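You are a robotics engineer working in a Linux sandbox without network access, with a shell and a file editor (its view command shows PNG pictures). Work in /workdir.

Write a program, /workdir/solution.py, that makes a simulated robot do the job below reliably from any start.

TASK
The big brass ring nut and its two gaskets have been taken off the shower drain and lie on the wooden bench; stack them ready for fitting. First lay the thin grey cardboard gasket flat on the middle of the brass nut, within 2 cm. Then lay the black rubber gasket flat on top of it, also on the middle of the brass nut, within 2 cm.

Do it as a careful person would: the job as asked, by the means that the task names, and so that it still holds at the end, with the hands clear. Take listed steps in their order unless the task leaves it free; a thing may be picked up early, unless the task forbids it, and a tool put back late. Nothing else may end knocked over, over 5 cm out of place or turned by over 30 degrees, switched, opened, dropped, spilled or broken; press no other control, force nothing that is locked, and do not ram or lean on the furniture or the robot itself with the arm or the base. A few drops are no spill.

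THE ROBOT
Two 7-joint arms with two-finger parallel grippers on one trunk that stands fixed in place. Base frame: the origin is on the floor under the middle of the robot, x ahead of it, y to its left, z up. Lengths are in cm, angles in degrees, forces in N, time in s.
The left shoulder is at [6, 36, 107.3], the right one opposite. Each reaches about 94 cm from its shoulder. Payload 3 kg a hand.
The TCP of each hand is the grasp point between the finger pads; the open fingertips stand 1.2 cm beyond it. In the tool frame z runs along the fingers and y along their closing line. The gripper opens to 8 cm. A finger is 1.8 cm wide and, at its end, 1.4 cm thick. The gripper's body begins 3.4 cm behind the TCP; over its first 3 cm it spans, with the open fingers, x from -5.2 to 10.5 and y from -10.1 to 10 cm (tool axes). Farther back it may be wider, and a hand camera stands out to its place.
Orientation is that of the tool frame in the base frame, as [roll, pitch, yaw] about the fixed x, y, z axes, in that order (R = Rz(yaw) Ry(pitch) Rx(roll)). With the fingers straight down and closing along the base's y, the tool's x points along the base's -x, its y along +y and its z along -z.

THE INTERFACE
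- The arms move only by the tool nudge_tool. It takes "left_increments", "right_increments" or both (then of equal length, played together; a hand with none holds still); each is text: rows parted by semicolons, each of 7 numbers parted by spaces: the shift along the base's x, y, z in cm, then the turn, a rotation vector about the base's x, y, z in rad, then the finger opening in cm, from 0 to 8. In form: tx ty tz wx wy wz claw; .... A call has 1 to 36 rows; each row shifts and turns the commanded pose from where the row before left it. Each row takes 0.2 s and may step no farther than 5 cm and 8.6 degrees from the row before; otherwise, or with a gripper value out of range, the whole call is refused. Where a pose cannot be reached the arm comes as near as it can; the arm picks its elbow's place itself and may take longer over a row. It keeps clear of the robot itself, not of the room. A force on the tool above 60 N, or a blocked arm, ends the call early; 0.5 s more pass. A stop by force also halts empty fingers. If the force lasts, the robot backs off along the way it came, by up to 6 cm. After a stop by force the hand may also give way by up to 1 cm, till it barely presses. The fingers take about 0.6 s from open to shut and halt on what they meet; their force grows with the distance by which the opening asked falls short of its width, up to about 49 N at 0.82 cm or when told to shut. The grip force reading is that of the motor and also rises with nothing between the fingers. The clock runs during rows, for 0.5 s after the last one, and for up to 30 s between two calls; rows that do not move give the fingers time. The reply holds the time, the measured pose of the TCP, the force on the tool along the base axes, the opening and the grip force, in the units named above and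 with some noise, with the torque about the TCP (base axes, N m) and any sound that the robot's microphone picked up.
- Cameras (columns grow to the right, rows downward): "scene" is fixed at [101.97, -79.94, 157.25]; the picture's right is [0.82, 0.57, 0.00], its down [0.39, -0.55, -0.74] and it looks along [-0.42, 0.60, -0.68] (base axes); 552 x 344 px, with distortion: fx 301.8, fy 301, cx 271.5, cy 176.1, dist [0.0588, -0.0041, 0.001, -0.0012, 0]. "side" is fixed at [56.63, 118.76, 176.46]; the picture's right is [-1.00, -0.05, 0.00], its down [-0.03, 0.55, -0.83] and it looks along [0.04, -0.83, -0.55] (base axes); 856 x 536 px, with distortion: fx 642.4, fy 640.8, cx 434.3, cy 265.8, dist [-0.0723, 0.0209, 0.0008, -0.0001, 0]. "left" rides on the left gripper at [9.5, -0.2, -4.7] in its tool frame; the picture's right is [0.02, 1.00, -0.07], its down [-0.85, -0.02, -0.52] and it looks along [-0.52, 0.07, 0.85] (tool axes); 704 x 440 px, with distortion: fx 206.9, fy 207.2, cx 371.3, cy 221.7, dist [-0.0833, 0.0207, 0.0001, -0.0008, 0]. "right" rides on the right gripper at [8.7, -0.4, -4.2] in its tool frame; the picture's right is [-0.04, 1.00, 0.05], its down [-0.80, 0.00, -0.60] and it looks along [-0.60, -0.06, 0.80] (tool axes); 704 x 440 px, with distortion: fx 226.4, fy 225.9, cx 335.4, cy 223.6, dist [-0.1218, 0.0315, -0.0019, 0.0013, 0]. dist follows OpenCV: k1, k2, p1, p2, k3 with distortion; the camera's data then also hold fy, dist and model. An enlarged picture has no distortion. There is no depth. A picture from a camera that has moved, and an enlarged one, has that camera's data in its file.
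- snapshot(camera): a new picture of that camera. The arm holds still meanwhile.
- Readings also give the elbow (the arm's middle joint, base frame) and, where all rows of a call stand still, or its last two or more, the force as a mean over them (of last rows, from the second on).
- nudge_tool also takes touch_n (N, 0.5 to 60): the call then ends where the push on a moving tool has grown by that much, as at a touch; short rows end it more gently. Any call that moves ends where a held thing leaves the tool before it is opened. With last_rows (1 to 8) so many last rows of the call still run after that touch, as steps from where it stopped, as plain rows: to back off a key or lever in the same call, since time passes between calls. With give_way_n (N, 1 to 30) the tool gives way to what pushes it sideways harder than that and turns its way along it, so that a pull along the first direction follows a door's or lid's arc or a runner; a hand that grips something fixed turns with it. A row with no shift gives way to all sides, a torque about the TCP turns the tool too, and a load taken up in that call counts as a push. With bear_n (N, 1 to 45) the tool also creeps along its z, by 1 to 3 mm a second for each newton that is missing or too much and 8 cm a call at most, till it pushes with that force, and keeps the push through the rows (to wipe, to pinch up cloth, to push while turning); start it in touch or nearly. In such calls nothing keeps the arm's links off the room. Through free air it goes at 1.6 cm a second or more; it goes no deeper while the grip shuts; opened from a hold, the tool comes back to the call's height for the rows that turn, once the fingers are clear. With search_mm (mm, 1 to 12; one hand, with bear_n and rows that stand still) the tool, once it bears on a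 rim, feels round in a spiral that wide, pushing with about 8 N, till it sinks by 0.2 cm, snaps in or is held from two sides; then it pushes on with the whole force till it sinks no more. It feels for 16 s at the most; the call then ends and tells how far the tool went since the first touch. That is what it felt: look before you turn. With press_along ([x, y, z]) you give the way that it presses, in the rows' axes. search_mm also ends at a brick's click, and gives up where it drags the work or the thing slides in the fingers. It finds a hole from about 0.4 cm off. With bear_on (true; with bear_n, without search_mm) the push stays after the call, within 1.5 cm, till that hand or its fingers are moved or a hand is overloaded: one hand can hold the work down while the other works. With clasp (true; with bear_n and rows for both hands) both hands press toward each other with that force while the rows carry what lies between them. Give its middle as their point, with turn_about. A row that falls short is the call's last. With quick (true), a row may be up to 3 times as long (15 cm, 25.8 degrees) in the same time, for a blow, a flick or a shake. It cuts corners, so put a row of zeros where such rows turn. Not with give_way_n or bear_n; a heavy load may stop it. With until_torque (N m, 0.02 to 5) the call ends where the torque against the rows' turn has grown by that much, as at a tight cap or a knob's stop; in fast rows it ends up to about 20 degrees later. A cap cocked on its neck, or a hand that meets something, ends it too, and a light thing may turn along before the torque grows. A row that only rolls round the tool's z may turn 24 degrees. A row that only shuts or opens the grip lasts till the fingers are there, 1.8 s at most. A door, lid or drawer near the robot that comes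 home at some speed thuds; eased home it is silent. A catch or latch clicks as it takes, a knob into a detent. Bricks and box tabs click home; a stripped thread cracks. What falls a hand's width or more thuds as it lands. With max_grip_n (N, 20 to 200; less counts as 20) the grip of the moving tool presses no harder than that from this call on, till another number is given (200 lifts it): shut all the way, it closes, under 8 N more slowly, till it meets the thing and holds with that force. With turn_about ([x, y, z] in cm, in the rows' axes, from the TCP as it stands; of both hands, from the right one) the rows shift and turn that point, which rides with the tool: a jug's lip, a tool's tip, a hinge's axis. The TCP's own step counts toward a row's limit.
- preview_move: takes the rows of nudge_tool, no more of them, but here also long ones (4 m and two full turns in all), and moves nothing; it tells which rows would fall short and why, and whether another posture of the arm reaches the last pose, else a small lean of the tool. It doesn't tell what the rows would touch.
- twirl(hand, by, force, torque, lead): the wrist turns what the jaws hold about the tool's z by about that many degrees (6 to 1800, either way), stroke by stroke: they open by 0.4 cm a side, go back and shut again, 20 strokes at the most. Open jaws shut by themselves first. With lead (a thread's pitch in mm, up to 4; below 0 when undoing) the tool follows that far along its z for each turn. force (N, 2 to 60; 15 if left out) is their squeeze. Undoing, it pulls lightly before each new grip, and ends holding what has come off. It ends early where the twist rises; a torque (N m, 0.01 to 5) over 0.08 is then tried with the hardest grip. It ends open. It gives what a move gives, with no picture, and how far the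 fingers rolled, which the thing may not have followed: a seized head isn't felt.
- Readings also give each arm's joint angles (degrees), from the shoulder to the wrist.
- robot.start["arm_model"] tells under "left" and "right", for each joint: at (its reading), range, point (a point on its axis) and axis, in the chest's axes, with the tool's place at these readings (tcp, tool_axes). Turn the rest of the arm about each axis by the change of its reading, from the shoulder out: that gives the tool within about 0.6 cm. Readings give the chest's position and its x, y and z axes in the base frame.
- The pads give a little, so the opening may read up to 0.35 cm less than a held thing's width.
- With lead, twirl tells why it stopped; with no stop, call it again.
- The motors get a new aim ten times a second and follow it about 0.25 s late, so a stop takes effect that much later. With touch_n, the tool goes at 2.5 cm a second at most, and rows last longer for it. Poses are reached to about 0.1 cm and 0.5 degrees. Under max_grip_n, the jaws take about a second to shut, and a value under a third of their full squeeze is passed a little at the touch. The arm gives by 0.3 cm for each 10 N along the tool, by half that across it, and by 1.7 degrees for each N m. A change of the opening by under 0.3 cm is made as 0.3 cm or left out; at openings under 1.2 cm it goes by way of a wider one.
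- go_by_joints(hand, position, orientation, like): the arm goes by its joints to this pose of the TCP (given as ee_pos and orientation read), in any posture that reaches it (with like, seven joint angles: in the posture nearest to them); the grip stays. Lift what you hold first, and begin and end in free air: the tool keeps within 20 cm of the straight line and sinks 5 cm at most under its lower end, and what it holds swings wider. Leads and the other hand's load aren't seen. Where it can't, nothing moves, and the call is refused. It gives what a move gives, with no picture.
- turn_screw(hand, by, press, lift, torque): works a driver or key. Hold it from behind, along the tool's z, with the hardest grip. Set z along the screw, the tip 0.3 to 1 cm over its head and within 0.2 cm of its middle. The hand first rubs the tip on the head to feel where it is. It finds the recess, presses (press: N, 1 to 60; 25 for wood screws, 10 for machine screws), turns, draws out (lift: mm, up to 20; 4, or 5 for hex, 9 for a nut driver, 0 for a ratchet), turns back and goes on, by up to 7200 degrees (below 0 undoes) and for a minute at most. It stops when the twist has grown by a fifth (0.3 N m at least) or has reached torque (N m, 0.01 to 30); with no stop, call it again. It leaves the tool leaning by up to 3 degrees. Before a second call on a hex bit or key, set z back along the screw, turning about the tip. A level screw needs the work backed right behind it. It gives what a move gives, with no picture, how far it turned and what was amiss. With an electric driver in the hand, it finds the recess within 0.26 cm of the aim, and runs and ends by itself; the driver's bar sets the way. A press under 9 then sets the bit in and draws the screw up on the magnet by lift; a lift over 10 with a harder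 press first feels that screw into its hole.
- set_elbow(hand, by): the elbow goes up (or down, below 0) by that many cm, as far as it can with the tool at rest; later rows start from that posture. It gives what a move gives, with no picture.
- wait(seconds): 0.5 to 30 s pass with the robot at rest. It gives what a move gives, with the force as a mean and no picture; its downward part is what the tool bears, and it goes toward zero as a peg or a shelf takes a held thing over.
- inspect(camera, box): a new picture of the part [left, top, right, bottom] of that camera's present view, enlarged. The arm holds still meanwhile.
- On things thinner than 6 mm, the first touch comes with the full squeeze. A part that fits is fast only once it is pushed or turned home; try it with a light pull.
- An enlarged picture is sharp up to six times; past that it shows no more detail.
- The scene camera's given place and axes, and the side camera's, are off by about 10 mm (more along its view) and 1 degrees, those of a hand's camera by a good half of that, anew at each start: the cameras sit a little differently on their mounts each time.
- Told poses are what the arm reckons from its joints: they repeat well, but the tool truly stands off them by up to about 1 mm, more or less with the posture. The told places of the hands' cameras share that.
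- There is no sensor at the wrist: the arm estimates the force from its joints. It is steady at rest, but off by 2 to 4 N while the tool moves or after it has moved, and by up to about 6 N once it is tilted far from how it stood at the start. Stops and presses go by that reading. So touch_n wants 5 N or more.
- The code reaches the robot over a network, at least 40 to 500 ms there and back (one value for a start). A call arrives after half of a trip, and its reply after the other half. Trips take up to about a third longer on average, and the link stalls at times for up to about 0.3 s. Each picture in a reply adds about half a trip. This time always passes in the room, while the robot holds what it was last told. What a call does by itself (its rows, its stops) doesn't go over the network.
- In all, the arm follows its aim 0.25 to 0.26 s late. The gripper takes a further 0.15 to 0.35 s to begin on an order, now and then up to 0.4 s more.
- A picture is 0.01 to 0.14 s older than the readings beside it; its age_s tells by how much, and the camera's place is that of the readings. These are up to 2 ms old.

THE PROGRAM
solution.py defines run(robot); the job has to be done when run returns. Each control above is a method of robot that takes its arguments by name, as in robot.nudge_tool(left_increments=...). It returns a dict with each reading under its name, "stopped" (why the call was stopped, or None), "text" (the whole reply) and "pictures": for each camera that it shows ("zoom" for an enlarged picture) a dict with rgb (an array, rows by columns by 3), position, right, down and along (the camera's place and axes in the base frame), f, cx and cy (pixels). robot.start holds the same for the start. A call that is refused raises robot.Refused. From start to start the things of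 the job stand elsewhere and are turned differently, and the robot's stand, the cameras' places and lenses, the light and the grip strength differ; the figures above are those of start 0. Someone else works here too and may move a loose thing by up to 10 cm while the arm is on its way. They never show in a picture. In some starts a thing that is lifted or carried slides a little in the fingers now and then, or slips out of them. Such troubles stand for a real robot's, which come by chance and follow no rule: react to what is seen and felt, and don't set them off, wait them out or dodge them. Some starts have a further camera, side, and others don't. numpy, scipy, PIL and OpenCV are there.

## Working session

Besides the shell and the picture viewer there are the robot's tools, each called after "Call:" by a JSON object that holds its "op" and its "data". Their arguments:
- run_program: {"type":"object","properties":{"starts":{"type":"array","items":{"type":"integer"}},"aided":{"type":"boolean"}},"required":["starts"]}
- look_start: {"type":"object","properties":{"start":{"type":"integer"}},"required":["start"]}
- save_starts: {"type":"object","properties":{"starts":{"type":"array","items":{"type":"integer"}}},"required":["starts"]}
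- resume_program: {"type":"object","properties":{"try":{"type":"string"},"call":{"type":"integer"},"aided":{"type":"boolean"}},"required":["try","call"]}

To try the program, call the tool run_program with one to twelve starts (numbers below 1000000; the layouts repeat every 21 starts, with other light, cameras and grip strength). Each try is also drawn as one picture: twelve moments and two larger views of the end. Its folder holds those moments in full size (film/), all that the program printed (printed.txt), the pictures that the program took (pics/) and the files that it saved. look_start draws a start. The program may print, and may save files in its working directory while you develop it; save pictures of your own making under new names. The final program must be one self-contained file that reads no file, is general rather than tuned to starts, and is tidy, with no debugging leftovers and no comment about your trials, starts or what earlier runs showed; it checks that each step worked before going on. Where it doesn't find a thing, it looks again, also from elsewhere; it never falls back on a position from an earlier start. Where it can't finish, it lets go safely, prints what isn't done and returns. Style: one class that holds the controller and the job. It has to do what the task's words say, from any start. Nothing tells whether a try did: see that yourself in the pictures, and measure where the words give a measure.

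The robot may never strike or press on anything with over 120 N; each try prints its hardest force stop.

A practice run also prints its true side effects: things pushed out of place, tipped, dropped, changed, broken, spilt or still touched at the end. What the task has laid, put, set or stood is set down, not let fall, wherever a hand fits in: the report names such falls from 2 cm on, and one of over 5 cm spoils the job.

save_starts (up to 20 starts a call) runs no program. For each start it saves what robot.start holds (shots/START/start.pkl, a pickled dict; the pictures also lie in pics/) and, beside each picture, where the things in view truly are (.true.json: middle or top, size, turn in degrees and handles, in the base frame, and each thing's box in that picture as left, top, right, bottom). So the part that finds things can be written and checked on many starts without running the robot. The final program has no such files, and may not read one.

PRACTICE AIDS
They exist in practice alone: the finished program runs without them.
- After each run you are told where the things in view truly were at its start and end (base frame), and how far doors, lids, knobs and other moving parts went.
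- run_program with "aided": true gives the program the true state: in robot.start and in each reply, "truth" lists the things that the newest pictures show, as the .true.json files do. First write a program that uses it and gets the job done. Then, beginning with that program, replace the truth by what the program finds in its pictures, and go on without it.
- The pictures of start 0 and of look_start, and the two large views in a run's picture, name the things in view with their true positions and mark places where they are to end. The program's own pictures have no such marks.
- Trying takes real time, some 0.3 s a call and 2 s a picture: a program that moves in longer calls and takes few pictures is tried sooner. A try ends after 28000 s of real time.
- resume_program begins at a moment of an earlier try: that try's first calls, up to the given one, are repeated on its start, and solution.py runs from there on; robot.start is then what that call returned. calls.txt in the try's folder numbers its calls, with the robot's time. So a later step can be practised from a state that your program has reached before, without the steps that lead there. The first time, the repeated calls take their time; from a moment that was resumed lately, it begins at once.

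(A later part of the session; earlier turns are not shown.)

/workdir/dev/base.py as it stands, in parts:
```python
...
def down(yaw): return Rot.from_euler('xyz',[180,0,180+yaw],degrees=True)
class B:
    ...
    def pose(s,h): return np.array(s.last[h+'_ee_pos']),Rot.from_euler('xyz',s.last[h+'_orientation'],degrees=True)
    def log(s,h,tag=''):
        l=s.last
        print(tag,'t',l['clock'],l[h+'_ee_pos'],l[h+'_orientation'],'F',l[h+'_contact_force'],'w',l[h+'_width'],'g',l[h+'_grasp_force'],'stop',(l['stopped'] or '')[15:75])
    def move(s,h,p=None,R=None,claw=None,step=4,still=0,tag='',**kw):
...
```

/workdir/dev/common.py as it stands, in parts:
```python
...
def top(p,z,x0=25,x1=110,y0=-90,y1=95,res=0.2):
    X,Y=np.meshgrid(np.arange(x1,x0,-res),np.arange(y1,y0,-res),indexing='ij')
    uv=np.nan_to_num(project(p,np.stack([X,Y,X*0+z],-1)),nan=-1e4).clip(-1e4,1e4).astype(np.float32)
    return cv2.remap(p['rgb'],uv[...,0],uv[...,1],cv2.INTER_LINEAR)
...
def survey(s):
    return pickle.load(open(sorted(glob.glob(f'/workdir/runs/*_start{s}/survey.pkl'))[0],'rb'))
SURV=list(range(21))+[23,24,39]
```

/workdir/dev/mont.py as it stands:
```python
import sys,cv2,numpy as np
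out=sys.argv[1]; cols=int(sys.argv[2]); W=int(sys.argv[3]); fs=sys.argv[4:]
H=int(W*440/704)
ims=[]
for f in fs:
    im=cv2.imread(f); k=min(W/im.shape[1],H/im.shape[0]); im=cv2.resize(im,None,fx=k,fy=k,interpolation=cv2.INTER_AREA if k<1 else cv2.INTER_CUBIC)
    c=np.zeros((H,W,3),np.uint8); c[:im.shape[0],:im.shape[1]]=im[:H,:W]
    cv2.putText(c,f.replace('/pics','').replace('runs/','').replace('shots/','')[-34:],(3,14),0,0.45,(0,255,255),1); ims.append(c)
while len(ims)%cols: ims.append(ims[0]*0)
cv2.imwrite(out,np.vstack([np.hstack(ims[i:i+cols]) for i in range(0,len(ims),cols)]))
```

Call:
{"op": "run_program", "data": {"starts": [38,19,29], "aided": true}}

```text
start 38: the program ran to its end; ended at 66 s after 41 calls; force stops 0; side effects: none; picture: runs/010_start38/film.png
truly, at the start (base frame, cm): cardboard gasket middle [52.9, 46.1, 80.9], turned -70.0 degrees; brass lock nut middle [59.9, 15.5, 81.5], turned -131.0 degrees; flat rubber gasket middle [70.1, -0.2, 81.0], turned -54.0 degrees
truly, at the end (base frame, cm): cardboard gasket middle [60.0, 15.5, 82.3], turned -69.0 degrees; brass lock nut middle [59.9, 15.5, 81.5], turned -131.0 degrees; flat rubber gasket middle [70.6, -0.7, 81.0], turned -52.0 degrees
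1, -0.2, 81.0], 0)]
    [('cardb', [52.9, 46.2, 84.0], 0), ('brass', [59.9, 15.5, 81.5], 0), ('flat ', [70.1, -0.2, 81.0], 0)]
near t 18.6 [59.88, 32.54, 85.02] [179.8, 0.0, -179.7] F [-0.6, 0.8, -0.5] w 1.19 g 19.6 stop 
    [('cardb', [59.9, 27.5, 83.9], 0), ('brass', [59.9, 15.5, 81.5], 0), ('flat ', [70.1, -0.2, 81.0], 0)]
over t 21.1 [59.85, 20.44, 84.99] [179.9, 0.0, -179.8] F [0.1, 1.1, -0.1] w 1.19 g 19.5 stop 
    [('cardb', [59.9, 15.4, 83.9], 0), ('brass', [59.9, 15.5, 81.5], 0), ('flat ', [70.1, -0.2, 81.0], 0)]
down t 23.1 [59.93, 20.48, 83.49] [179.9, 0.1, -179.8] F [0.5, -0.1, 0.8] w 1.19 g 19.2 stop 
    [('cardb', [60.0, 15.5, 82.4], 0), ('brass', [59.9, 15.5, 81.5], 0), ('flat ', [70.1, -0.2, 81.0], 0)]
open t 24.9 [59.93, 20.48, 83.5] [179.9, 0.1, -179.8] F [0.4, -0.1, 0.9] w 2.17 g 0.1 stop 
    [('cardb', [60.0, 15.5, 82.3], 0), ('brass', [59.9, 15.5, 81.5], 0), ('flat ', [70.1, -0.2, 81.0], 0)]
    [('cardb', [60.0, 15.5, 82.3], 0), ('brass', [59.9, 15.5, 81.5], 0), ('flat ', [70.1, -0.2, 81.0], 0)]
touch t 39.9 [70.06, -5.2, 82.05] [180.0, -0.1, -179.6] F [-0.3, 0.8, -1.1] w 2.99 g 0.0 stop 13 (right hand): the force on the tool changed by as much as
pre t 42.4 [70.06, -5.19, 82.05] [180.0, 0.0, -179.6] F [-0.8, 0.9, 1.0] w 1.68 g 0.0 stop 
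shut t 44.6 [70.09, -5.21, 82.05] [180.0, 0.0, -179.6] F [-0.8, 0.6, 1.4] w 1.19 g 19.6 stop 
    [('cardb', [60.0, 15.5, 82.3], 0), ('brass', [59.9, 15.5, 81.5], 0), ('flat ', [70.1, -0.3, 81.0], 0)]
    [('cardb', [60.0, 15.5, 82.3], 0), ('brass', [59.9, 15.5, 81.5], 0), ('flat ', [70.6, -0.7, 81.0], 0)]
near t 49.4 [59.86, -1.54, 88.56] [-180.0, 0.1, -179.6] F [0.5, -0.3, -0.8] w 0.0 g 9.9 stop 
    [('cardb', [60.0, 15.5, 82.3], 0), ('brass', [59.9, 15.5, 81.5], 0), ('flat ', [70.6, -0.7, 81.0], 0)]
over t 52.0 [59.87, 10.51, 88.54] [-179.9, 0.0, -179.6] F [-0.1, -0.8, -0.7] w 0.0 g 9.3 stop 
    [('cardb', [60.0, 15.5, 82.3], 0), ('brass', [59.9, 15.5, 81.5], 0), ('flat ', [70.6, -0.7, 81.0], 0)]
down t 56.3 [59.9, 10.56, 83.62] [-180.0, 0.0, -179.6] F [-0.3, 0.1, 0.3] w 0.0 g 9.4 stop 
    [('cardb', [60.0, 15.5, 82.3], 0), ('brass', [59.9, 15.5, 81.5], 0), ('flat ', [70.6, -0.7, 81.0], 0)]
open t 58.0 [59.9, 10.55, 83.62] [-180.0, 0.0, -179.6] F [-0.3, 0.2, 0.4] w 2.2 g 0.0 stop 
    [('cardb', [60.0, 15.5, 82.3], 0), ('brass', [59.9, 15.5, 81.5], 0), ('flat ', [70.6, -0.7, 81.0], 0)]
    [('cardb', [60.0, 15.5, 82.3], 0), ('brass', [59.9, 15.5, 81.5], 0), ('flat ', [70.6, -0.7, 81.0], 0)]

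start 19: the program ran to its end; ended at 80 s after 41 calls; force stops 0; side effects: none; picture: runs/010_start19/film.png
truly, at the start (base frame, cm): cardboard gasket middle [69.8, 59.5, 82.6], turned -11.0 degrees; brass lock nut middle [69.0, 8.6, 83.2], turned -113.0 degrees; flat rubber gasket middle [75.9, -9.3, 82.7], turned -160.0 degrees
truly, at the end (base frame, cm): cardboard gasket middle [68.8, 9.2, 83.9], turned -13.0 degrees; brass lock nut middle [69.0, 8.6, 83.2], turned -113.0 degrees; flat rubber gasket middle [69.0, 8.6, 84.2], turned -161.0 degrees; long pvc pipe middle [79.0, -28.6, 90.5], turned -93.0 degrees
2], 0), ('flat ', [75.9, -9.3, 82.7], 0)]
    [('cardb', [69.7, 59.5, 85.5], 1), ('brass', [69.0, 8.6, 83.2], 0), ('flat ', [75.9, -9.3, 82.7], 0)]
near t 24.7 [68.97, 25.85, 86.69] [180.0, 0.0, 179.7] F [0.5, -1.3, 0.4] w 1.22 g 16.6 stop 
    [('cardb', [68.9, 20.8, 85.5], 1), ('brass', [69.0, 8.6, 83.2], 0), ('flat ', [75.9, -9.3, 82.7], 0)]
over t 27.8 [69.02, 13.67, 86.62] [180.0, -0.1, 179.6] F [0.6, -1.2, 0.2] w 1.22 g 16.0 stop 
    [('cardb', [68.9, 8.6, 85.5], 1), ('brass', [69.0, 8.6, 83.2], 0), ('flat ', [75.9, -9.3, 82.7], 0)]
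down t 30.3 [68.99, 13.65, 85.25] [180.0, 0.0, 179.6] F [0.5, -1.1, 1.9] w 1.22 g 16.3 stop 
    [('cardb', [68.9, 8.6, 84.1], 1), ('brass', [69.0, 8.6, 83.2], 0), ('flat ', [75.9, -9.3, 82.7], 0)]
open t 32.6 [69.0, 13.65, 85.26] [180.0, 0.0, 179.6] F [0.4, -1.1, 1.8] w 2.22 g 0.0 stop 
    [('cardb', [68.9, 8.6, 83.9], 0), ('brass', [69.0, 8.6, 83.2], 0), ('flat ', [75.9, -9.3, 82.7], 0)]
    [('cardb', [68.9, 8.6, 83.9], 0), ('brass', [69.0, 8.6, 83.2], 0), ('flat ', [75.9, -9.3, 82.7], 0)]
touch t 50.7 [75.89, -14.35, 83.69] [180.0, 0.2, 179.9] F [0.1, 0.4, -0.4] w 2.98 g 0.3 stop 14 (right hand): the force on the tool changed by as much as
pre t 52.6 [75.91, -14.38, 83.71] [-179.7, 0.3, -179.7] F [0.5, -0.7, -0.4] w 1.67 g 0.0 stop 
shut t 54.8 [75.91, -14.38, 83.71] [-179.7, 0.3, -179.7] F [0.5, -0.5, -0.5] w 1.23 g 15.8 stop 
    [('cardb', [68.9, 8.6, 83.9], 0), ('brass', [69.0, 8.6, 83.2], 0), ('flat ', [75.9, -9.3, 82.7], 0)]
    [('cardb', [68.9, 8.6, 83.9], 0), ('brass', [69.0, 8.6, 83.2], 0), ('flat ', [75.9, -9.6, 87.8], 26)]
near t 60.8 [69.03, -8.47, 90.22] [-179.6, 0.0, -179.7] F [-0.2, 2.2, -1.4] w 1.23 g 15.5 stop 
    [('cardb', [68.9, 8.6, 83.9], 0), ('brass', [69.0, 8.6, 83.2], 0), ('flat ', [69.1, -3.7, 87.9], 26)]
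over t 63.8 [69.01, 3.5, 90.2] [-179.6, -0.1, -179.7] F [0.9, 0.1, 0.5] w 1.23 g 16.4 stop 
    [('cardb', [68.9, 8.6, 83.9], 0), ('brass', [69.0, 8.6, 83.2], 0), ('flat ', [69.0, 8.2, 87.9], 26)]
down t 68.6 [69.03, 3.49, 85.31] [-179.6, -0.1, -179.7] F [0.0, 0.3, 0.2] w 1.23 g 16.2 stop 
    [('cardb', [68.8, 9.2, 83.9], 0), ('brass', [69.0, 8.6, 83.2], 0), ('flat ', [69.0, 8.6, 84.2], 0)]
open t 70.9 [69.03, 3.49, 85.32] [-179.6, -0.1, -179.7] F [0.0, 0.3, 0.2] w 2.22 g 0.1 stop 
    [('cardb', [68.8, 9.2, 83.9], 0), ('brass', [69.0, 8.6, 83.2], 0), ('flat ', [69.0, 8.6, 84.2], 0)]
    [('cardb', [68.8, 9.2, 83.9], 0), ('brass', [69.0, 8.6, 83.2], 0), ('flat ', [69.0, 8.6, 84.2], 0)]

start 29: the program ran to its end; ended at 63 s after 41 calls; force stops 0; side effects: none; picture: runs/010_start29/film.png
truly, at the start (base frame, cm): cardboard gasket middle [53.3, 32.1, 73.7], turned -162.0 degrees; brass lock nut middle [58.9, 12.6, 74.2], turned 47.0 degrees; flat rubber gasket middle [67.6, -3.4, 73.8], turned 162.0 degrees; lid middle [73.3, -23.3, 82.9], turned 51.0 degrees; washing soda tub middle [73.3, -23.3, 78.3], turned 51.0 degrees
truly, at the end (base frame, cm): cardboard gasket middle [58.3, 32.5, 73.7], turned -87.0 degrees; brass lock nut middle [58.9, 12.6, 74.2], turned 47.0 degrees; flat rubber gasket middle [64.6, -2.4, 73.8], turned 161.0 degrees; lid middle [73.3, -23.3, 82.9], turned 51.0 degrees
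, 73.7], 0), ('brass', [58.9, 12.6, 74.2], 0), ('flat ', [67.6, -3.4, 73.8], 0)]
near t 16.4 [58.81, 29.14, 77.87] [179.9, 0.0, -180.0] F [-0.3, 1.2, 1.8] w 0.0 g 11.6 stop 
    [('cardb', [58.3, 32.5, 73.7], 0), ('brass', [58.9, 12.6, 74.2], 0), ('flat ', [67.6, -3.4, 73.8], 0)]
over t 19.0 [58.93, 16.99, 78.01] [180.0, 0.1, -180.0] F [-2.0, 1.8, -0.2] w 0.0 g 11.5 stop 
    [('cardb', [58.3, 32.5, 73.7], 0), ('brass', [58.9, 12.6, 74.2], 0), ('flat ', [67.6, -3.4, 73.8], 0)]
down t 21.1 [58.91, 17.05, 76.26] [180.0, 0.1, -180.0] F [0.2, 1.1, 0.3] w 0.0 g 11.3 stop 
    [('cardb', [58.3, 32.5, 73.7], 0), ('brass', [58.9, 12.6, 74.2], 0), ('flat ', [67.6, -3.4, 73.8], 0)]
open t 23.1 [58.91, 17.06, 76.27] [180.0, 0.1, -180.0] F [0.2, 0.9, 0.3] w 2.2 g 0.0 stop 
    [('cardb', [58.3, 32.5, 73.7], 0), ('brass', [58.9, 12.6, 74.2], 0), ('flat ', [67.6, -3.4, 73.8], 0)]
    [('cardb', [58.3, 32.5, 73.7], 0), ('brass', [58.9, 12.6, 74.2], 0), ('flat ', [67.6, -3.4, 73.8], 0)]
touch t 37.7 [67.61, -7.91, 74.88] [-179.9, 0.1, 179.9] F [-0.3, 1.0, 1.8] w 3.02 g 0.0 stop 11 (right hand): the force on the tool changed by as much as
pre t 39.7 [67.61, -7.9, 74.89] [-179.8, 0.2, -180.0] F [-0.3, 0.5, 1.4] w 1.8 g 0.0 stop 
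shut t 42.1 [67.61, -7.89, 74.89] [-179.8, 0.2, -180.0] F [-0.3, 0.4, 1.4] w 1.08 g 24.8 stop 
    [('cardb', [58.3, 32.5, 73.7], 0), ('brass', [58.9, 12.6, 74.2], 0), ('flat ', [67.6, -3.5, 73.8], 0)]
    [('cardb', [58.3, 32.5, 73.7], 0), ('brass', [58.9, 12.6, 74.2], 0), ('flat ', [67.5, -3.6, 79.4], 21)]
near t 46.5 [62.84, -5.71, 81.37] [-179.8, 0.3, 179.9] F [2.4, -1.7, 1.0] w 0.0 g 8.2 stop 4 (right hand): the held thing left the tool; the commanded 
    [('cardb', [58.3, 32.5, 73.7], 0), ('brass', [58.9, 12.6, 74.2], 0), ('flat ', [64.6, -2.4, 73.8], 0)]
over t 49.3 [59.01, 8.18, 81.35] [-179.8, 0.2, 179.9] F [2.3, -1.0, -0.4] w 0.0 g 8.5 stop 
    [('cardb', [58.3, 32.5, 73.7], 0), ('brass', [58.9, 12.6, 74.2], 0), ('flat ', [64.6, -2.4, 73.8], 0)]
down t 53.7 [58.79, 8.22, 76.5] [-179.9, 0.2, 179.9] F [1.3, -1.1, 0.4] w 0.0 g 8.4 stop 
    [('cardb', [58.3, 32.5, 73.7], 0), ('brass', [58.9, 12.6, 74.2], 0), ('flat ', [64.6, -2.4, 73.8], 0)]
open t 55.5 [58.81, 8.2, 76.41] [-179.9, 0.2, 179.9] F [1.8, -0.8, 0.0] w 2.2 g 0.0 stop 
    [('cardb', [58.3, 32.5, 73.7], 0), ('brass', [58.9, 12.6, 74.2], 0), ('flat ', [64.6, -2.4, 73.8], 0)]
    [('cardb', [58.3, 32.5, 73.7], 0), ('brass', [58.9, 12.6, 74.2], 0), ('flat ', [64.6, -2.4, 73.8], 0)]
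```

```bash
cd /workdir; head -6 runs/010_start29/printed.txt | cut -c1-150; L=($(ls runs/010_start19/pics/*left.png)); R=($(ls runs/010_start19/pics/*right.png)); python3 dev/mont.py dev/m.png 3 600 ${L[3]} ${L[4]} ${L[5]} ${L[6]} ${L[7]} ${R[3]} ${R[4]} ${R[6]} ${R[7]}
```

```text
touch t 9.1 [53.35, 36.55, 74.93] [180.0, 0.1, -180.0] F [-1.8, 0.5, 0.5] w 3.04 g 0.0 stop 11 (left hand): the force on the tool changed by as much a
pre t 10.9 [53.3, 36.55, 74.92] [180.0, 0.1, -180.0] F [-2.4, 0.7, 0.3] w 1.84 g 0.2 stop 
shut t 13.1 [53.31, 36.55, 74.93] [180.0, 0.1, -180.0] F [-2.5, 0.9, 0.4] w 1.06 g 24.8 stop 
    [('cardb', [53.2, 32.1, 73.7], 0), ('brass', [58.9, 12.6, 74.2], 0), ('flat ', [67.6, -3.4, 73.8], 0)]
    [('cardb', [58.3, 32.5, 73.7], 0), ('brass', [58.9, 12.6, 74.2], 0), ('flat ', [67.6, -3.4, 73.8], 0)]
near t 16.4 [58.81, 29.14, 77.87] [179.9, 0.0, -180.0] F [-0.3, 1.2, 1.8] w 0.0 g 11.6 stop 
```

View /workdir/dev/m.png

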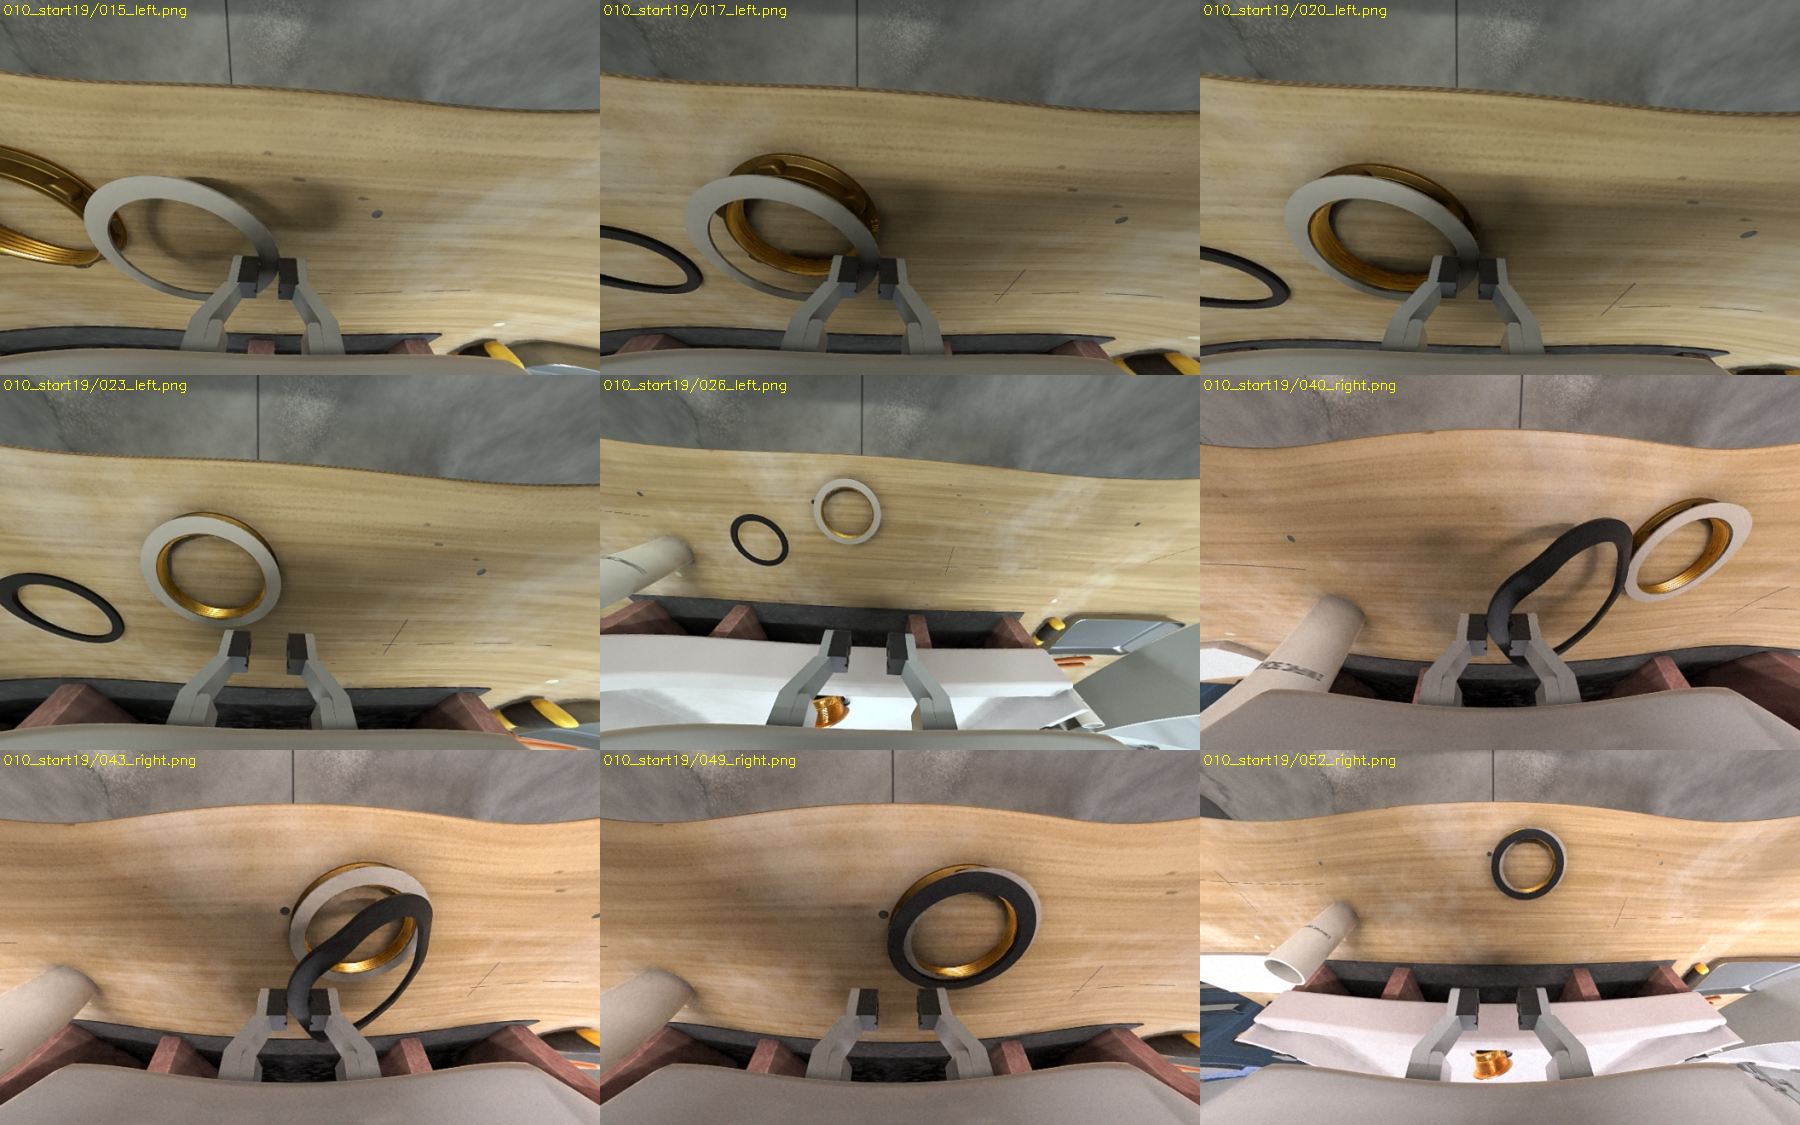

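```bash
cd /workdir; cat dev/base.py > solution.py; cat >> solution.py <<'E'
def run(robot):
    b=B(robot); b.log=lambda *a:None
    h='left'; name='cardboard gasket'; out=open('log.txt','w')
    t=b.T[name]; c=np.array(t['centre']); z=t['foot_top_z'][0]; R=t['size'][0]/2
    home=c+[6,4,0]; u=np.array([0,R*0.89,0]); W=R*0.215
    def where():
        rep=robot.snapshot(camera=h)
        t=[t for t in rep['truth'] if t['name']==name]
        return (np.array(t[0]['centre']),t[0]['yaw']) if t else (None,None)
    g=c+u; b.move(h,[g[0],g[1],z+24],down(0),claw=3); yaw=t['yaw']
    for k in range(18):
        m='ABC'[k%3]; g=c+u
        b.move(h,[g[0],g[1],z+2.0],down(0),claw=2.2)
        b.move(h,[g[0],g[1],z+0.5],down(0),step=0.15,touch_n=6)
        b.move(h,still=3,bear_n=8); zt=b.pose(h)[0][2]
        if m=='A': b.move(h,claw=0,still=4,max_grip_n=20,bear_n=8)
        if m=='B': b.move(h,claw=0,still=4,max_grip_n=200,bear_n=8)
        if m=='C': b.move(h,claw=W-0.15,still=4,max_grip_n=20,bear_n=8)
        w,gf=b.last[h+'_width'],b.last[h+'_grasp_force']; res='ok'
        if w<W-0.1 or b.last['stopped']: res='MISS'
        else:
            p=home+u
            for i,(q,st) in enumerate([([g[0],g[1],zt+2.5],0.5),([p[0],p[1]+10,zt+2.5],1.5),([p[0],p[1],zt+2.5],1.5),([p[0],p[1],zt+0.1],0.5)]):
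                b.move(h,q,down(0),step=st)
                if b.last['stopped'] or b.last[h+'_width']<w-0.08: res='LOST%d %s'%(i,bool(b.last['stopped'])); break
        e=b.pose(h)[0]; w2=b.last[h+'_width']
        b.move(h,claw=2.2,still=2); b.move(h,[e[0],e[1],zt+5])
        c,y2=where()
        if c is None or c[2]<z-2: print(m,res,'gone',file=out); break
        print(m,'zt %.2f w %.2f g %.0f w2 %.2f'%(zt,w,gf,w2),res,np.round(c+u-e,1)[:2],(y2-yaw+180)%360-180,file=out,flush=True); yaw=y2
E
```

```text
(no output)
```

Call:
{"op": "run_program", "data": {"starts": [29,0,8,11,38,10], "aided": true}}

```text
start 29: the program ran to its end; ended at 266 s after 178 calls; force stops 0; side effects: none; picture: runs/011_start29/film.png
truly, at the start (base frame, cm): cardboard gasket middle [53.3, 32.1, 73.7], turned -162.0 degrees; brass lock nut middle [58.9, 12.6, 74.2], turned 47.0 degrees; flat rubber gasket middle [67.6, -3.4, 73.8], turned 162.0 degrees; lid middle [73.3, -23.3, 82.9], turned 51.0 degrees; washing soda tub middle [73.3, -23.3, 78.3], turned 51.0 degrees
truly, at the end (base frame, cm): cardboard gasket middle [59.2, 44.7, 73.7], turned -173.0 degrees; brass lock nut middle [58.9, 12.6, 74.2], turned 47.0 degrees; flat rubber gasket middle [67.6, -3.4, 73.8], turned 162.0 degrees; lid middle [73.3, -23.3, 82.9], turned 51.0 degrees; washing soda tub middle [73.3, -23.3, 78.3], turned 51.0 degrees; flat screwdriver middle [85.7, 64.3, 75.1], turned 11.0 degrees; steel parts tray middle [75.2, 80.5, 74.6], turned -80.0 degrees

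start 0: the program ran to its end; ended at 300 s after 178 calls; force stops 0; side effects: none; picture: runs/011_start0/film.png
truly, at the start (base frame, cm): cardboard gasket middle [71.2, 27.1, 84.3], turned 121.0 degrees; brass lock nut middle [77.6, -16.3, 84.9], turned 126.0 degrees; flat rubber gasket middle [73.7, -51.6, 84.4], turned -110.0 degrees
truly, at the end (base frame, cm): cardboard gasket middle [77.0, 38.0, 84.3], turned -56.0 degrees; brass lock nut middle [77.6, -16.3, 84.9], turned 126.0 degrees; flat rubber gasket middle [73.7, -51.6, 84.4], turned -110.0 degrees; long pvc pipe middle [84.1, 9.5, 92.3], turned 83.0 degrees; flat screwdriver middle [106.7, 64.9, 86.0], turned -4.0 degrees

start 8: the program ran to its end; ended at 311 s after 178 calls; force stops 0; side effects: none; picture: runs/011_start8/film.png
truly, at the start (base frame, cm): cardboard gasket middle [53.3, 32.1, 73.7], turned -162.0 degrees; brass lock nut middle [58.9, 12.6, 74.2], turned 47.0 degrees; flat rubber gasket middle [67.6, -3.4, 73.8], turned 162.0 degrees; lid middle [73.3, -23.3, 82.9], turned 51.0 degrees; washing soda tub middle [73.3, -23.3, 78.3], turned 51.0 degrees; flat screwdriver middle [85.7, 64.3, 75.1], turned 11.0 degrees
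truly, at the end (base frame, cm): cardboard gasket middle [59.4, 43.0, 73.7], turned -96.0 degrees; brass lock nut middle [58.9, 12.6, 74.2], turned 47.0 degrees; flat rubber gasket middle [67.6, -3.4, 73.8], turned 162.0 degrees; flat screwdriver middle [85.7, 64.3, 75.1], turned 11.0 degrees; lid middle [73.3, -23.3, 82.9], turned 51.0 degrees; washing soda tub middle [73.3, -23.3, 78.3], turned 51.0 degrees; steel parts tray middle [75.2, 80.5, 74.6], turned -80.0 degrees

start 11: the program crashed; ended at 205 s after 138 calls; force stops 2, the hardest at 216 N; side effects: none; picture: runs/011_start11/film.png
truly, at the start (base frame, cm): cardboard gasket middle [64.5, 30.0, 75.6], turned 146.0 degrees; brass lock nut middle [62.0, 1.4, 76.1], turned -169.0 degrees; flat rubber gasket middle [73.1, -44.6, 75.7], turned 137.0 degrees; medium pvc pipe middle [63.0, -19.4, 81.3], turned 31.0 degrees; long pvc pipe middle [74.1, -23.9, 82.7], turned 21.0 degrees
truly, at the end (base frame, cm): cardboard gasket middle [93.2, 35.3, 75.9], turned 0.0 degrees; brass lock nut middle [62.0, 1.4, 76.1], turned -169.0 degrees; flat rubber gasket middle [73.1, -44.6, 75.7], turned 137.0 degrees; medium pvc pipe middle [63.0, -19.4, 81.3], turned 31.0 degrees; long pvc pipe middle [74.1, -23.9, 82.7], turned 21.0 degrees; flat screwdriver middle [91.5, 64.9, 77.1], turned 29.0 degrees; steel parts tray middle [86.9, 78.8, 76.5], turned -86.0 degrees; ribbed rubber pipe seal middle [104.1, 6.3, 86.1], turned -142.0 degrees; brass shower drain middle [104.5, 6.3, 87.1], turned -142.0 degrees
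Traceback (most recent call last):
  File "solution.py", line 44, in run
    b.move(h,[g[0],g[1],z+0.5],down(0),step=0.15,touch_n=6)
    ~~~~~~^^^^^^^^^^^^^^^^^^^^^^^^^^^^^^^^^^^^^^^^^^^^^^^^^
  File "solution.py", line 24, in move
    s.last=s.r.nudge_tool(**{h+'_increments':';'.join(' '.join('%.5f'%v for v in r) for r in rows)},**kw)
           ~~~~~~~~~~~~~~^^^^^^^^^^^^^^^^^^^^^^^^^^^^^^^^^^^^^^^^^^^^^^^^^^^^^^^^^^^^^^^^^^^^^^^^^^^^^^^^
Refused: increments must be text of numbers, spaces and semicolons

start 38: the program ran to its end; ended at 253 s after 174 calls; force stops 0; side effects: none; picture: runs/011_start38/film.png
truly, at the start (base frame, cm): cardboard gasket middle [52.9, 46.1, 80.9], turned -70.0 degrees; brass lock nut middle [59.9, 15.5, 81.5], turned -131.0 degrees; flat rubber gasket middle [70.1, -0.2, 81.0], turned -54.0 degrees
truly, at the end (base frame, cm): cardboard gasket middle [58.9, 50.1, 80.9], turned -67.0 degrees; brass lock nut middle [59.9, 15.5, 81.5], turned -131.0 degrees; flat rubber gasket middle [70.1, -0.2, 81.0], turned -54.0 degrees; flat screwdriver middle [88.2, 67.9, 82.5], turned 9.0 degrees; steel parts tray middle [81.9, 88.7, 82.0], turned -63.0 degrees

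start 10: the program ran to its end; ended at 294 s after 187 calls; force stops 0; side effects: none; picture: runs/011_start10/film.png
truly, at the start (base frame, cm): cardboard gasket middle [59.9, 8.5, 75.1], turned 139.0 degrees; brass lock nut middle [70.2, -14.4, 75.6], turned -128.0 degrees; flat rubber gasket middle [65.1, -33.2, 75.1], turned 152.0 degrees; long pvc pipe middle [59.9, -50.4, 82.1], turned -2.0 degrees; short pvc pipe middle [77.7, -44.5, 79.8], turned -133.0 degrees
truly, at the end (base frame, cm): cardboard gasket middle [65.9, 12.5, 75.1], turned 157.0 degrees; brass lock nut middle [70.2, -14.4, 75.6], turned -128.0 degrees; flat rubber gasket middle [65.1, -33.2, 75.1], turned 152.0 degrees; long pvc pipe middle [59.9, -50.4, 82.1], turned -2.0 degrees; flat screwdriver middle [92.5, 46.6, 76.3], turned -16.0 degrees; short pvc pipe middle [77.7, -44.5, 79.8], turned -133.0 degrees
```

```bash
cd /workdir; for d in runs/011_*; do echo $d; sort -s -k1,1 $d/log.txt; done
```

```text
runs/011_start0
A zt 85.59 w 1.23 g 18 w2 0.10 LOST1 True [-1.2 -2.4] 4.0
A zt 85.59 w 1.19 g 20 w2 1.19 ok [ 0.  -0.1] 0.0
A zt 85.57 w 1.23 g 18 w2 0.00 LOST2 True [-1.1  0.1] 127.0
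A zt 85.56 w 1.23 g 19 w2 0.10 LOST1 True [-0.2 -0.6] 0.0
A zt 85.58 w 1.23 g 18 w2 0.00 LOST2 True [-0.1  2.6] 4.0
A zt 85.57 w 1.23 g 19 w2 1.23 ok [ 0.1 -0.1] 0.0
B zt 85.58 w 0.00 g 37 w2 0.00 MISS [0.1 0. ] 2.0
B zt 85.59 w 1.15 g 49 w2 0.00 LOST3 True [-2.   1.1] -8.0
B zt 85.55 w 1.15 g 49 w2 0.00 LOST3 True [-1.8 -0. ] -24.0
B zt 85.56 w 1.19 g 49 w2 1.19 ok [-0. -0.] -1.0
B zt 85.57 w 1.19 g 50 w2 0.00 LOST0 True [-0.3  1.7] -5.0
B zt 85.57 w 1.19 g 49 w2 0.00 LOST2 True [-0.2  2.5] 3.0
C zt 85.58 w 1.19 g 20 w2 1.19 ok [ 0.  -0.1] 1.0
C zt 85.56 w 1.23 g 18 w2 0.88 LOST1 True [0.6 1.1] 77.0
C zt 85.57 w 1.23 g 18 w2 1.54 LOST1 True [-0.6 -2.7] 2.0
C zt 85.57 w 1.23 g 18 w2 1.23 ok [ 0.  -0.1] -1.0
C zt 85.57 w 1.23 g 17 w2 1.23 ok [-0.  -0.1] 1.0
C zt 85.56 w 1.23 g 18 w2 1.05 LOST0 True [-0.  -0.1] 1.0
runs/011_start10
A zt 76.17 w 1.09 g 25 w2 1.09 ok [ 0.  -0.1] 0.0
A zt 76.18 w 1.07 g 26 w2 1.07 ok [ 0.1 -0. ] 2.0
A zt 76.18 w 1.07 g 25 w2 1.07 ok [ 0. -0.] 1.0
A zt 76.17 w 1.07 g 24 w2 1.07 ok [-0. -0.] 1.0
A zt 76.20 w 0.00 g 11 w2 0.00 MISS [ 0.3 -0. ] 4.0
A zt 76.18 w 1.09 g 20 w2 1.09 ok [-0. -0.] 1.0
B zt 76.19 w 1.05 g 50 w2 1.05 ok [ 0.  -0.1] 0.0
B zt 76.19 w 1.05 g 50 w2 1.05 ok [-0. -0.] 0.0
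B zt 76.17 w 1.05 g 50 w2 1.05 ok [-0.  0.] 0.0
B zt 76.18 w 1.05 g 50 w2 1.05 ok [ 0. -0.] 0.0
B zt 76.16 w 0.00 g 38 w2 0.00 MISS [0.4 0.5] 8.0
B zt 76.19 w 1.05 g 50 w2 1.05 ok [ 0.  -0.1] 0.0
C zt 76.18 w 1.09 g 25 w2 1.09 ok [ 0. -0.] 1.0
C zt 76.20 w 1.09 g 20 w2 1.09 ok [-0. -0.] -1.0
C zt 76.18 w 1.07 g 20 w2 1.07 ok [ 0. -0.] 0.0
C zt 76.21 w 0.90 g 0 w2 0.90 MISS [-0.3  0. ] 0.0
C zt 76.22 w 1.09 g 20 w2 1.09 ok [ 0.2 -0. ] 0.0
C zt 76.19 w 1.07 g 25 w2 1.07 ok [ 0. -0.] 1.0
runs/011_start11
A zt 76.73 w 0.00 g 7 w2 0.00 MISS [0.3 1.5] 5.0
A zt 76.71 w 1.10 g 25 w2 0.00 LOST2 True [-0.1  2.5] -1.0
A zt 76.71 w 1.10 g 20 w2 0.15 LOST1 True [-0.  -2.7] -1.0
A zt 76.71 w 1.06 g 33 w2 1.06 ok [-0. -0.] 1.0
A zt 76.71 w 1.10 g 20 w2 1.10 ok [-0.   0.1] 0.0
B zt 76.71 w 0.00 g 50 w2 0.00 MISS [0.5 0.5] 7.0
B zt 76.73 w 1.06 g 66 w2 1.06 ok [0.  0.1] 0.0
B zt 76.73 w 1.06 g 66 w2 0.00 LOST0 True [-0. -0.] 1.0
B zt 76.72 w 1.06 g 66 w2 1.06 ok [0.  0.1] -1.0
B zt 76.74 w 1.06 g 66 w2 0.00 LOST3 True [22.7  1.2] -158.0
C zt 76.73 w 1.10 g 20 w2 0.91 LOST1 True [-1.  -2.5] 0.0
C zt 76.74 w 1.06 g 34 w2 0.91 LOST0 True [0.  0.1] 1.0
C zt 76.72 w 1.06 g 32 w2 1.06 ok [-0.  0.] -1.0
C zt 76.72 w 1.10 g 19 w2 1.10 ok [-0.   0.1] 1.0
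runs/011_start29
A zt 74.92 w 1.06 g 24 w2 0.00 LOST0 True [-1. -0.] -11.0
A zt 74.90 w 1.06 g 26 w2 0.00 LOST1 True [-0.1 -2.6] 0.0
A zt 74.90 w 1.06 g 25 w2 0.70 LOST1 True [-0.1 -2.4] 0.0
A zt 74.90 w 1.06 g 25 w2 1.06 ok [-0.   0.1] 1.0
A zt 74.93 w 1.06 g 25 w2 1.06 ok [0.  0.1] 1.0
A zt 74.90 w 1.06 g 26 w2 1.04 ok [0. 0.] 0.0
B zt 74.90 w 1.04 g 51 w2 1.04 ok [-0.  0.] 0.0
B zt 74.90 w 1.04 g 51 w2 0.00 LOST2 True [-0.2 -0.1] 0.0
B zt 74.91 w 1.04 g 51 w2 1.04 ok [-0.  0.] 1.0
B zt 74.92 w 1.04 g 50 w2 1.04 ok [-0.1  0.1] -1.0
B zt 74.91 w 1.04 g 51 w2 0.00 LOST3 True [0. 0.] 0.0
B zt 74.91 w 1.04 g 51 w2 0.00 LOST1 True [-0.1 -2.2] 0.0
C zt 74.90 w 1.06 g 25 w2 0.88 LOST0 True [0.1 0.1] 1.0
C zt 74.91 w 1.04 g 27 w2 0.86 LOST0 True [-0.   0.1] -1.0
C zt 74.91 w 1.06 g 26 w2 0.86 LOST1 True [ 0.  -2.6] -1.0
C zt 74.90 w 1.06 g 26 w2 1.06 ok [-0.1  0. ] 0.0
C zt 74.91 w 1.06 g 26 w2 0.88 LOST2 True [-0.1  2.5] 0.0
C zt 74.90 w 1.04 g 27 w2 0.92 LOST1 True [-0.1 -1.4] -1.0
runs/011_start38
A zt 82.01 w 1.19 g 20 w2 0.35 LOST2 True [-1.   1.4] 2.0
A zt 82.03 w 1.19 g 20 w2 0.35 LOST1 True [ 0.  -2.8] 0.0
A zt 82.01 w 1.16 g 20 w2 0.00 LOST0 True [-0.3 -0.1] -1.0
A zt 81.99 w 1.16 g 19 w2 1.16 ok [0. 0.] 1.0
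A zt 81.99 w 1.19 g 20 w2 0.35 LOST0 True [0.  0.2] 0.0
A zt 82.03 w 1.16 g 20 w2 1.16 ok [-0.  0.] 0.0
B zt 82.01 w 1.16 g 24 w2 1.16 ok [-0.  0.] 1.0
B zt 81.99 w 1.16 g 25 w2 1.16 ok [0. 0.] 0.0
B zt 82.02 w 1.16 g 24 w2 0.00 LOST2 True [-0.1  2.9] 1.0
B zt 82.00 w 1.16 g 24 w2 0.00 LOST1 True [ 0.  -2.8] -1.0
B zt 82.00 w 1.16 g 24 w2 1.16 ok [-0.  0.] 0.0
B zt 82.02 w 1.16 g 23 w2 0.00 LOST0 True [0.  0.1] 0.0
C zt 82.02 w 1.19 g 19 w2 0.99 LOST0 True [0.  0.2] -1.0
C zt 82.02 w 1.19 g 19 w2 1.07 LOST2 True [0.  2.6] 1.0
C zt 82.01 w 1.16 g 19 w2 1.16 ok [0. 0.] 0.0
C zt 82.01 w 1.19 g 19 w2 0.99 LOST0 True [0.  0.3] 1.0
C zt 82.01 w 1.16 g 20 w2 0.99 LOST0 True [0. 0.] -1.0
C zt 82.02 w 1.16 g 19 w2 1.16 ok [-0.  0.] 0.0
runs/011_start8
A zt 74.84 w 1.09 g 17 w2 0.00 LOST1 True [-1.2 -1.6] 28.0
A zt 74.84 w 1.05 g 17 w2 0.34 LOST0 True [-0.2  0.2] 1.0
A zt 74.86 w 1.09 g 17 w2 1.09 ok [0.  0.1] 2.0
A zt 74.83 w 1.09 g 17 w2 1.09 ok [0.1 0.1] 1.0
A zt 74.84 w 1.09 g 17 w2 1.09 ok [-0.1  0. ] 1.0
A zt 74.83 w 1.09 g 17 w2 0.00 LOST1 True [ 0.1 -2.7] 4.0
B zt 74.85 w 1.09 g 22 w2 1.09 ok [0.1 0. ] 3.0
B zt 74.84 w 0.00 g 18 w2 0.00 MISS [0.  0.1] 0.0
B zt 74.84 w 1.05 g 23 w2 0.00 LOST0 True [ 1.5 -0.1] 21.0
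B zt 74.84 w 1.09 g 23 w2 1.09 ok [0.1 0.1] 0.0
B zt 74.84 w 1.09 g 23 w2 1.09 ok [-0.   0.1] 0.0
B zt 74.83 w 1.05 g 23 w2 1.05 ok [0.1 0.1] 1.0
C zt 74.84 w 1.09 g 21 w2 0.88 LOST2 True [0.1 0.8] 5.0
C zt 74.84 w 1.05 g 16 w2 0.37 LOST0 True [-0.4  0.1] -6.0
C zt 74.84 w 1.09 g 21 w2 0.88 LOST2 True [-0.1 -0.3] 1.0
C zt 74.83 w 1.09 g 20 w2 1.09 ok [0.1 0.1] 2.0
C zt 74.86 w 1.09 g 20 w2 1.09 ok [0.  0.1] 1.0
C zt 74.84 w 1.09 g 16 w2 0.88 LOST1 True [ 0.1 -2.5] 1.0
```

```bash
cd /workdir
python3 -c "
import sys; sys.path.insert(0,'dev')
from common import *
rows=[]
for s,k in [(0,1),(3,0),(14,1),(18,0),(19,0),(20,1),(13,6)]:
    S=survey(s); z=S['T']['brass lock nut']['foot_top_z'][0]
    im=top(S['views'][k]['pic'],z,45,105,res=0.3)
    lg=np.log(cv2.GaussianBlur(im.astype(np.float32),(0,0),0.7)+8)
    b=lg[...,2]-0.5*(lg[...,0]+lg[...,1]); h=lg[...,0]-lg[...,1]
    m=im.sum(2)>0; m[:80]=0; m[140:]=0
    b0=np.median(b[m]); h0=np.median(h[m]); print(s,b0,h0)
    f=lambda a:cv2.applyColorMap(np.clip(a*127+128,0,255).astype(np.uint8),cv2.COLORMAP_JET)
    rows.append(np.hstack([im[:,:,::-1],f((b-b0)/0.5),f((h-h0)/0.25)]))
cv2.imwrite('dev/m.png',np.vstack(rows))
"
```

```text
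0 -0.30811572 0.16466379
3 -0.35674715 0.08272123
14 -0.33914518 0.14285517
18 -0.2966752 0.14196014
19 -0.28859055 0.08547521
20 -0.3091383 0.19376612
13 -0.3161068 0.2486713
```

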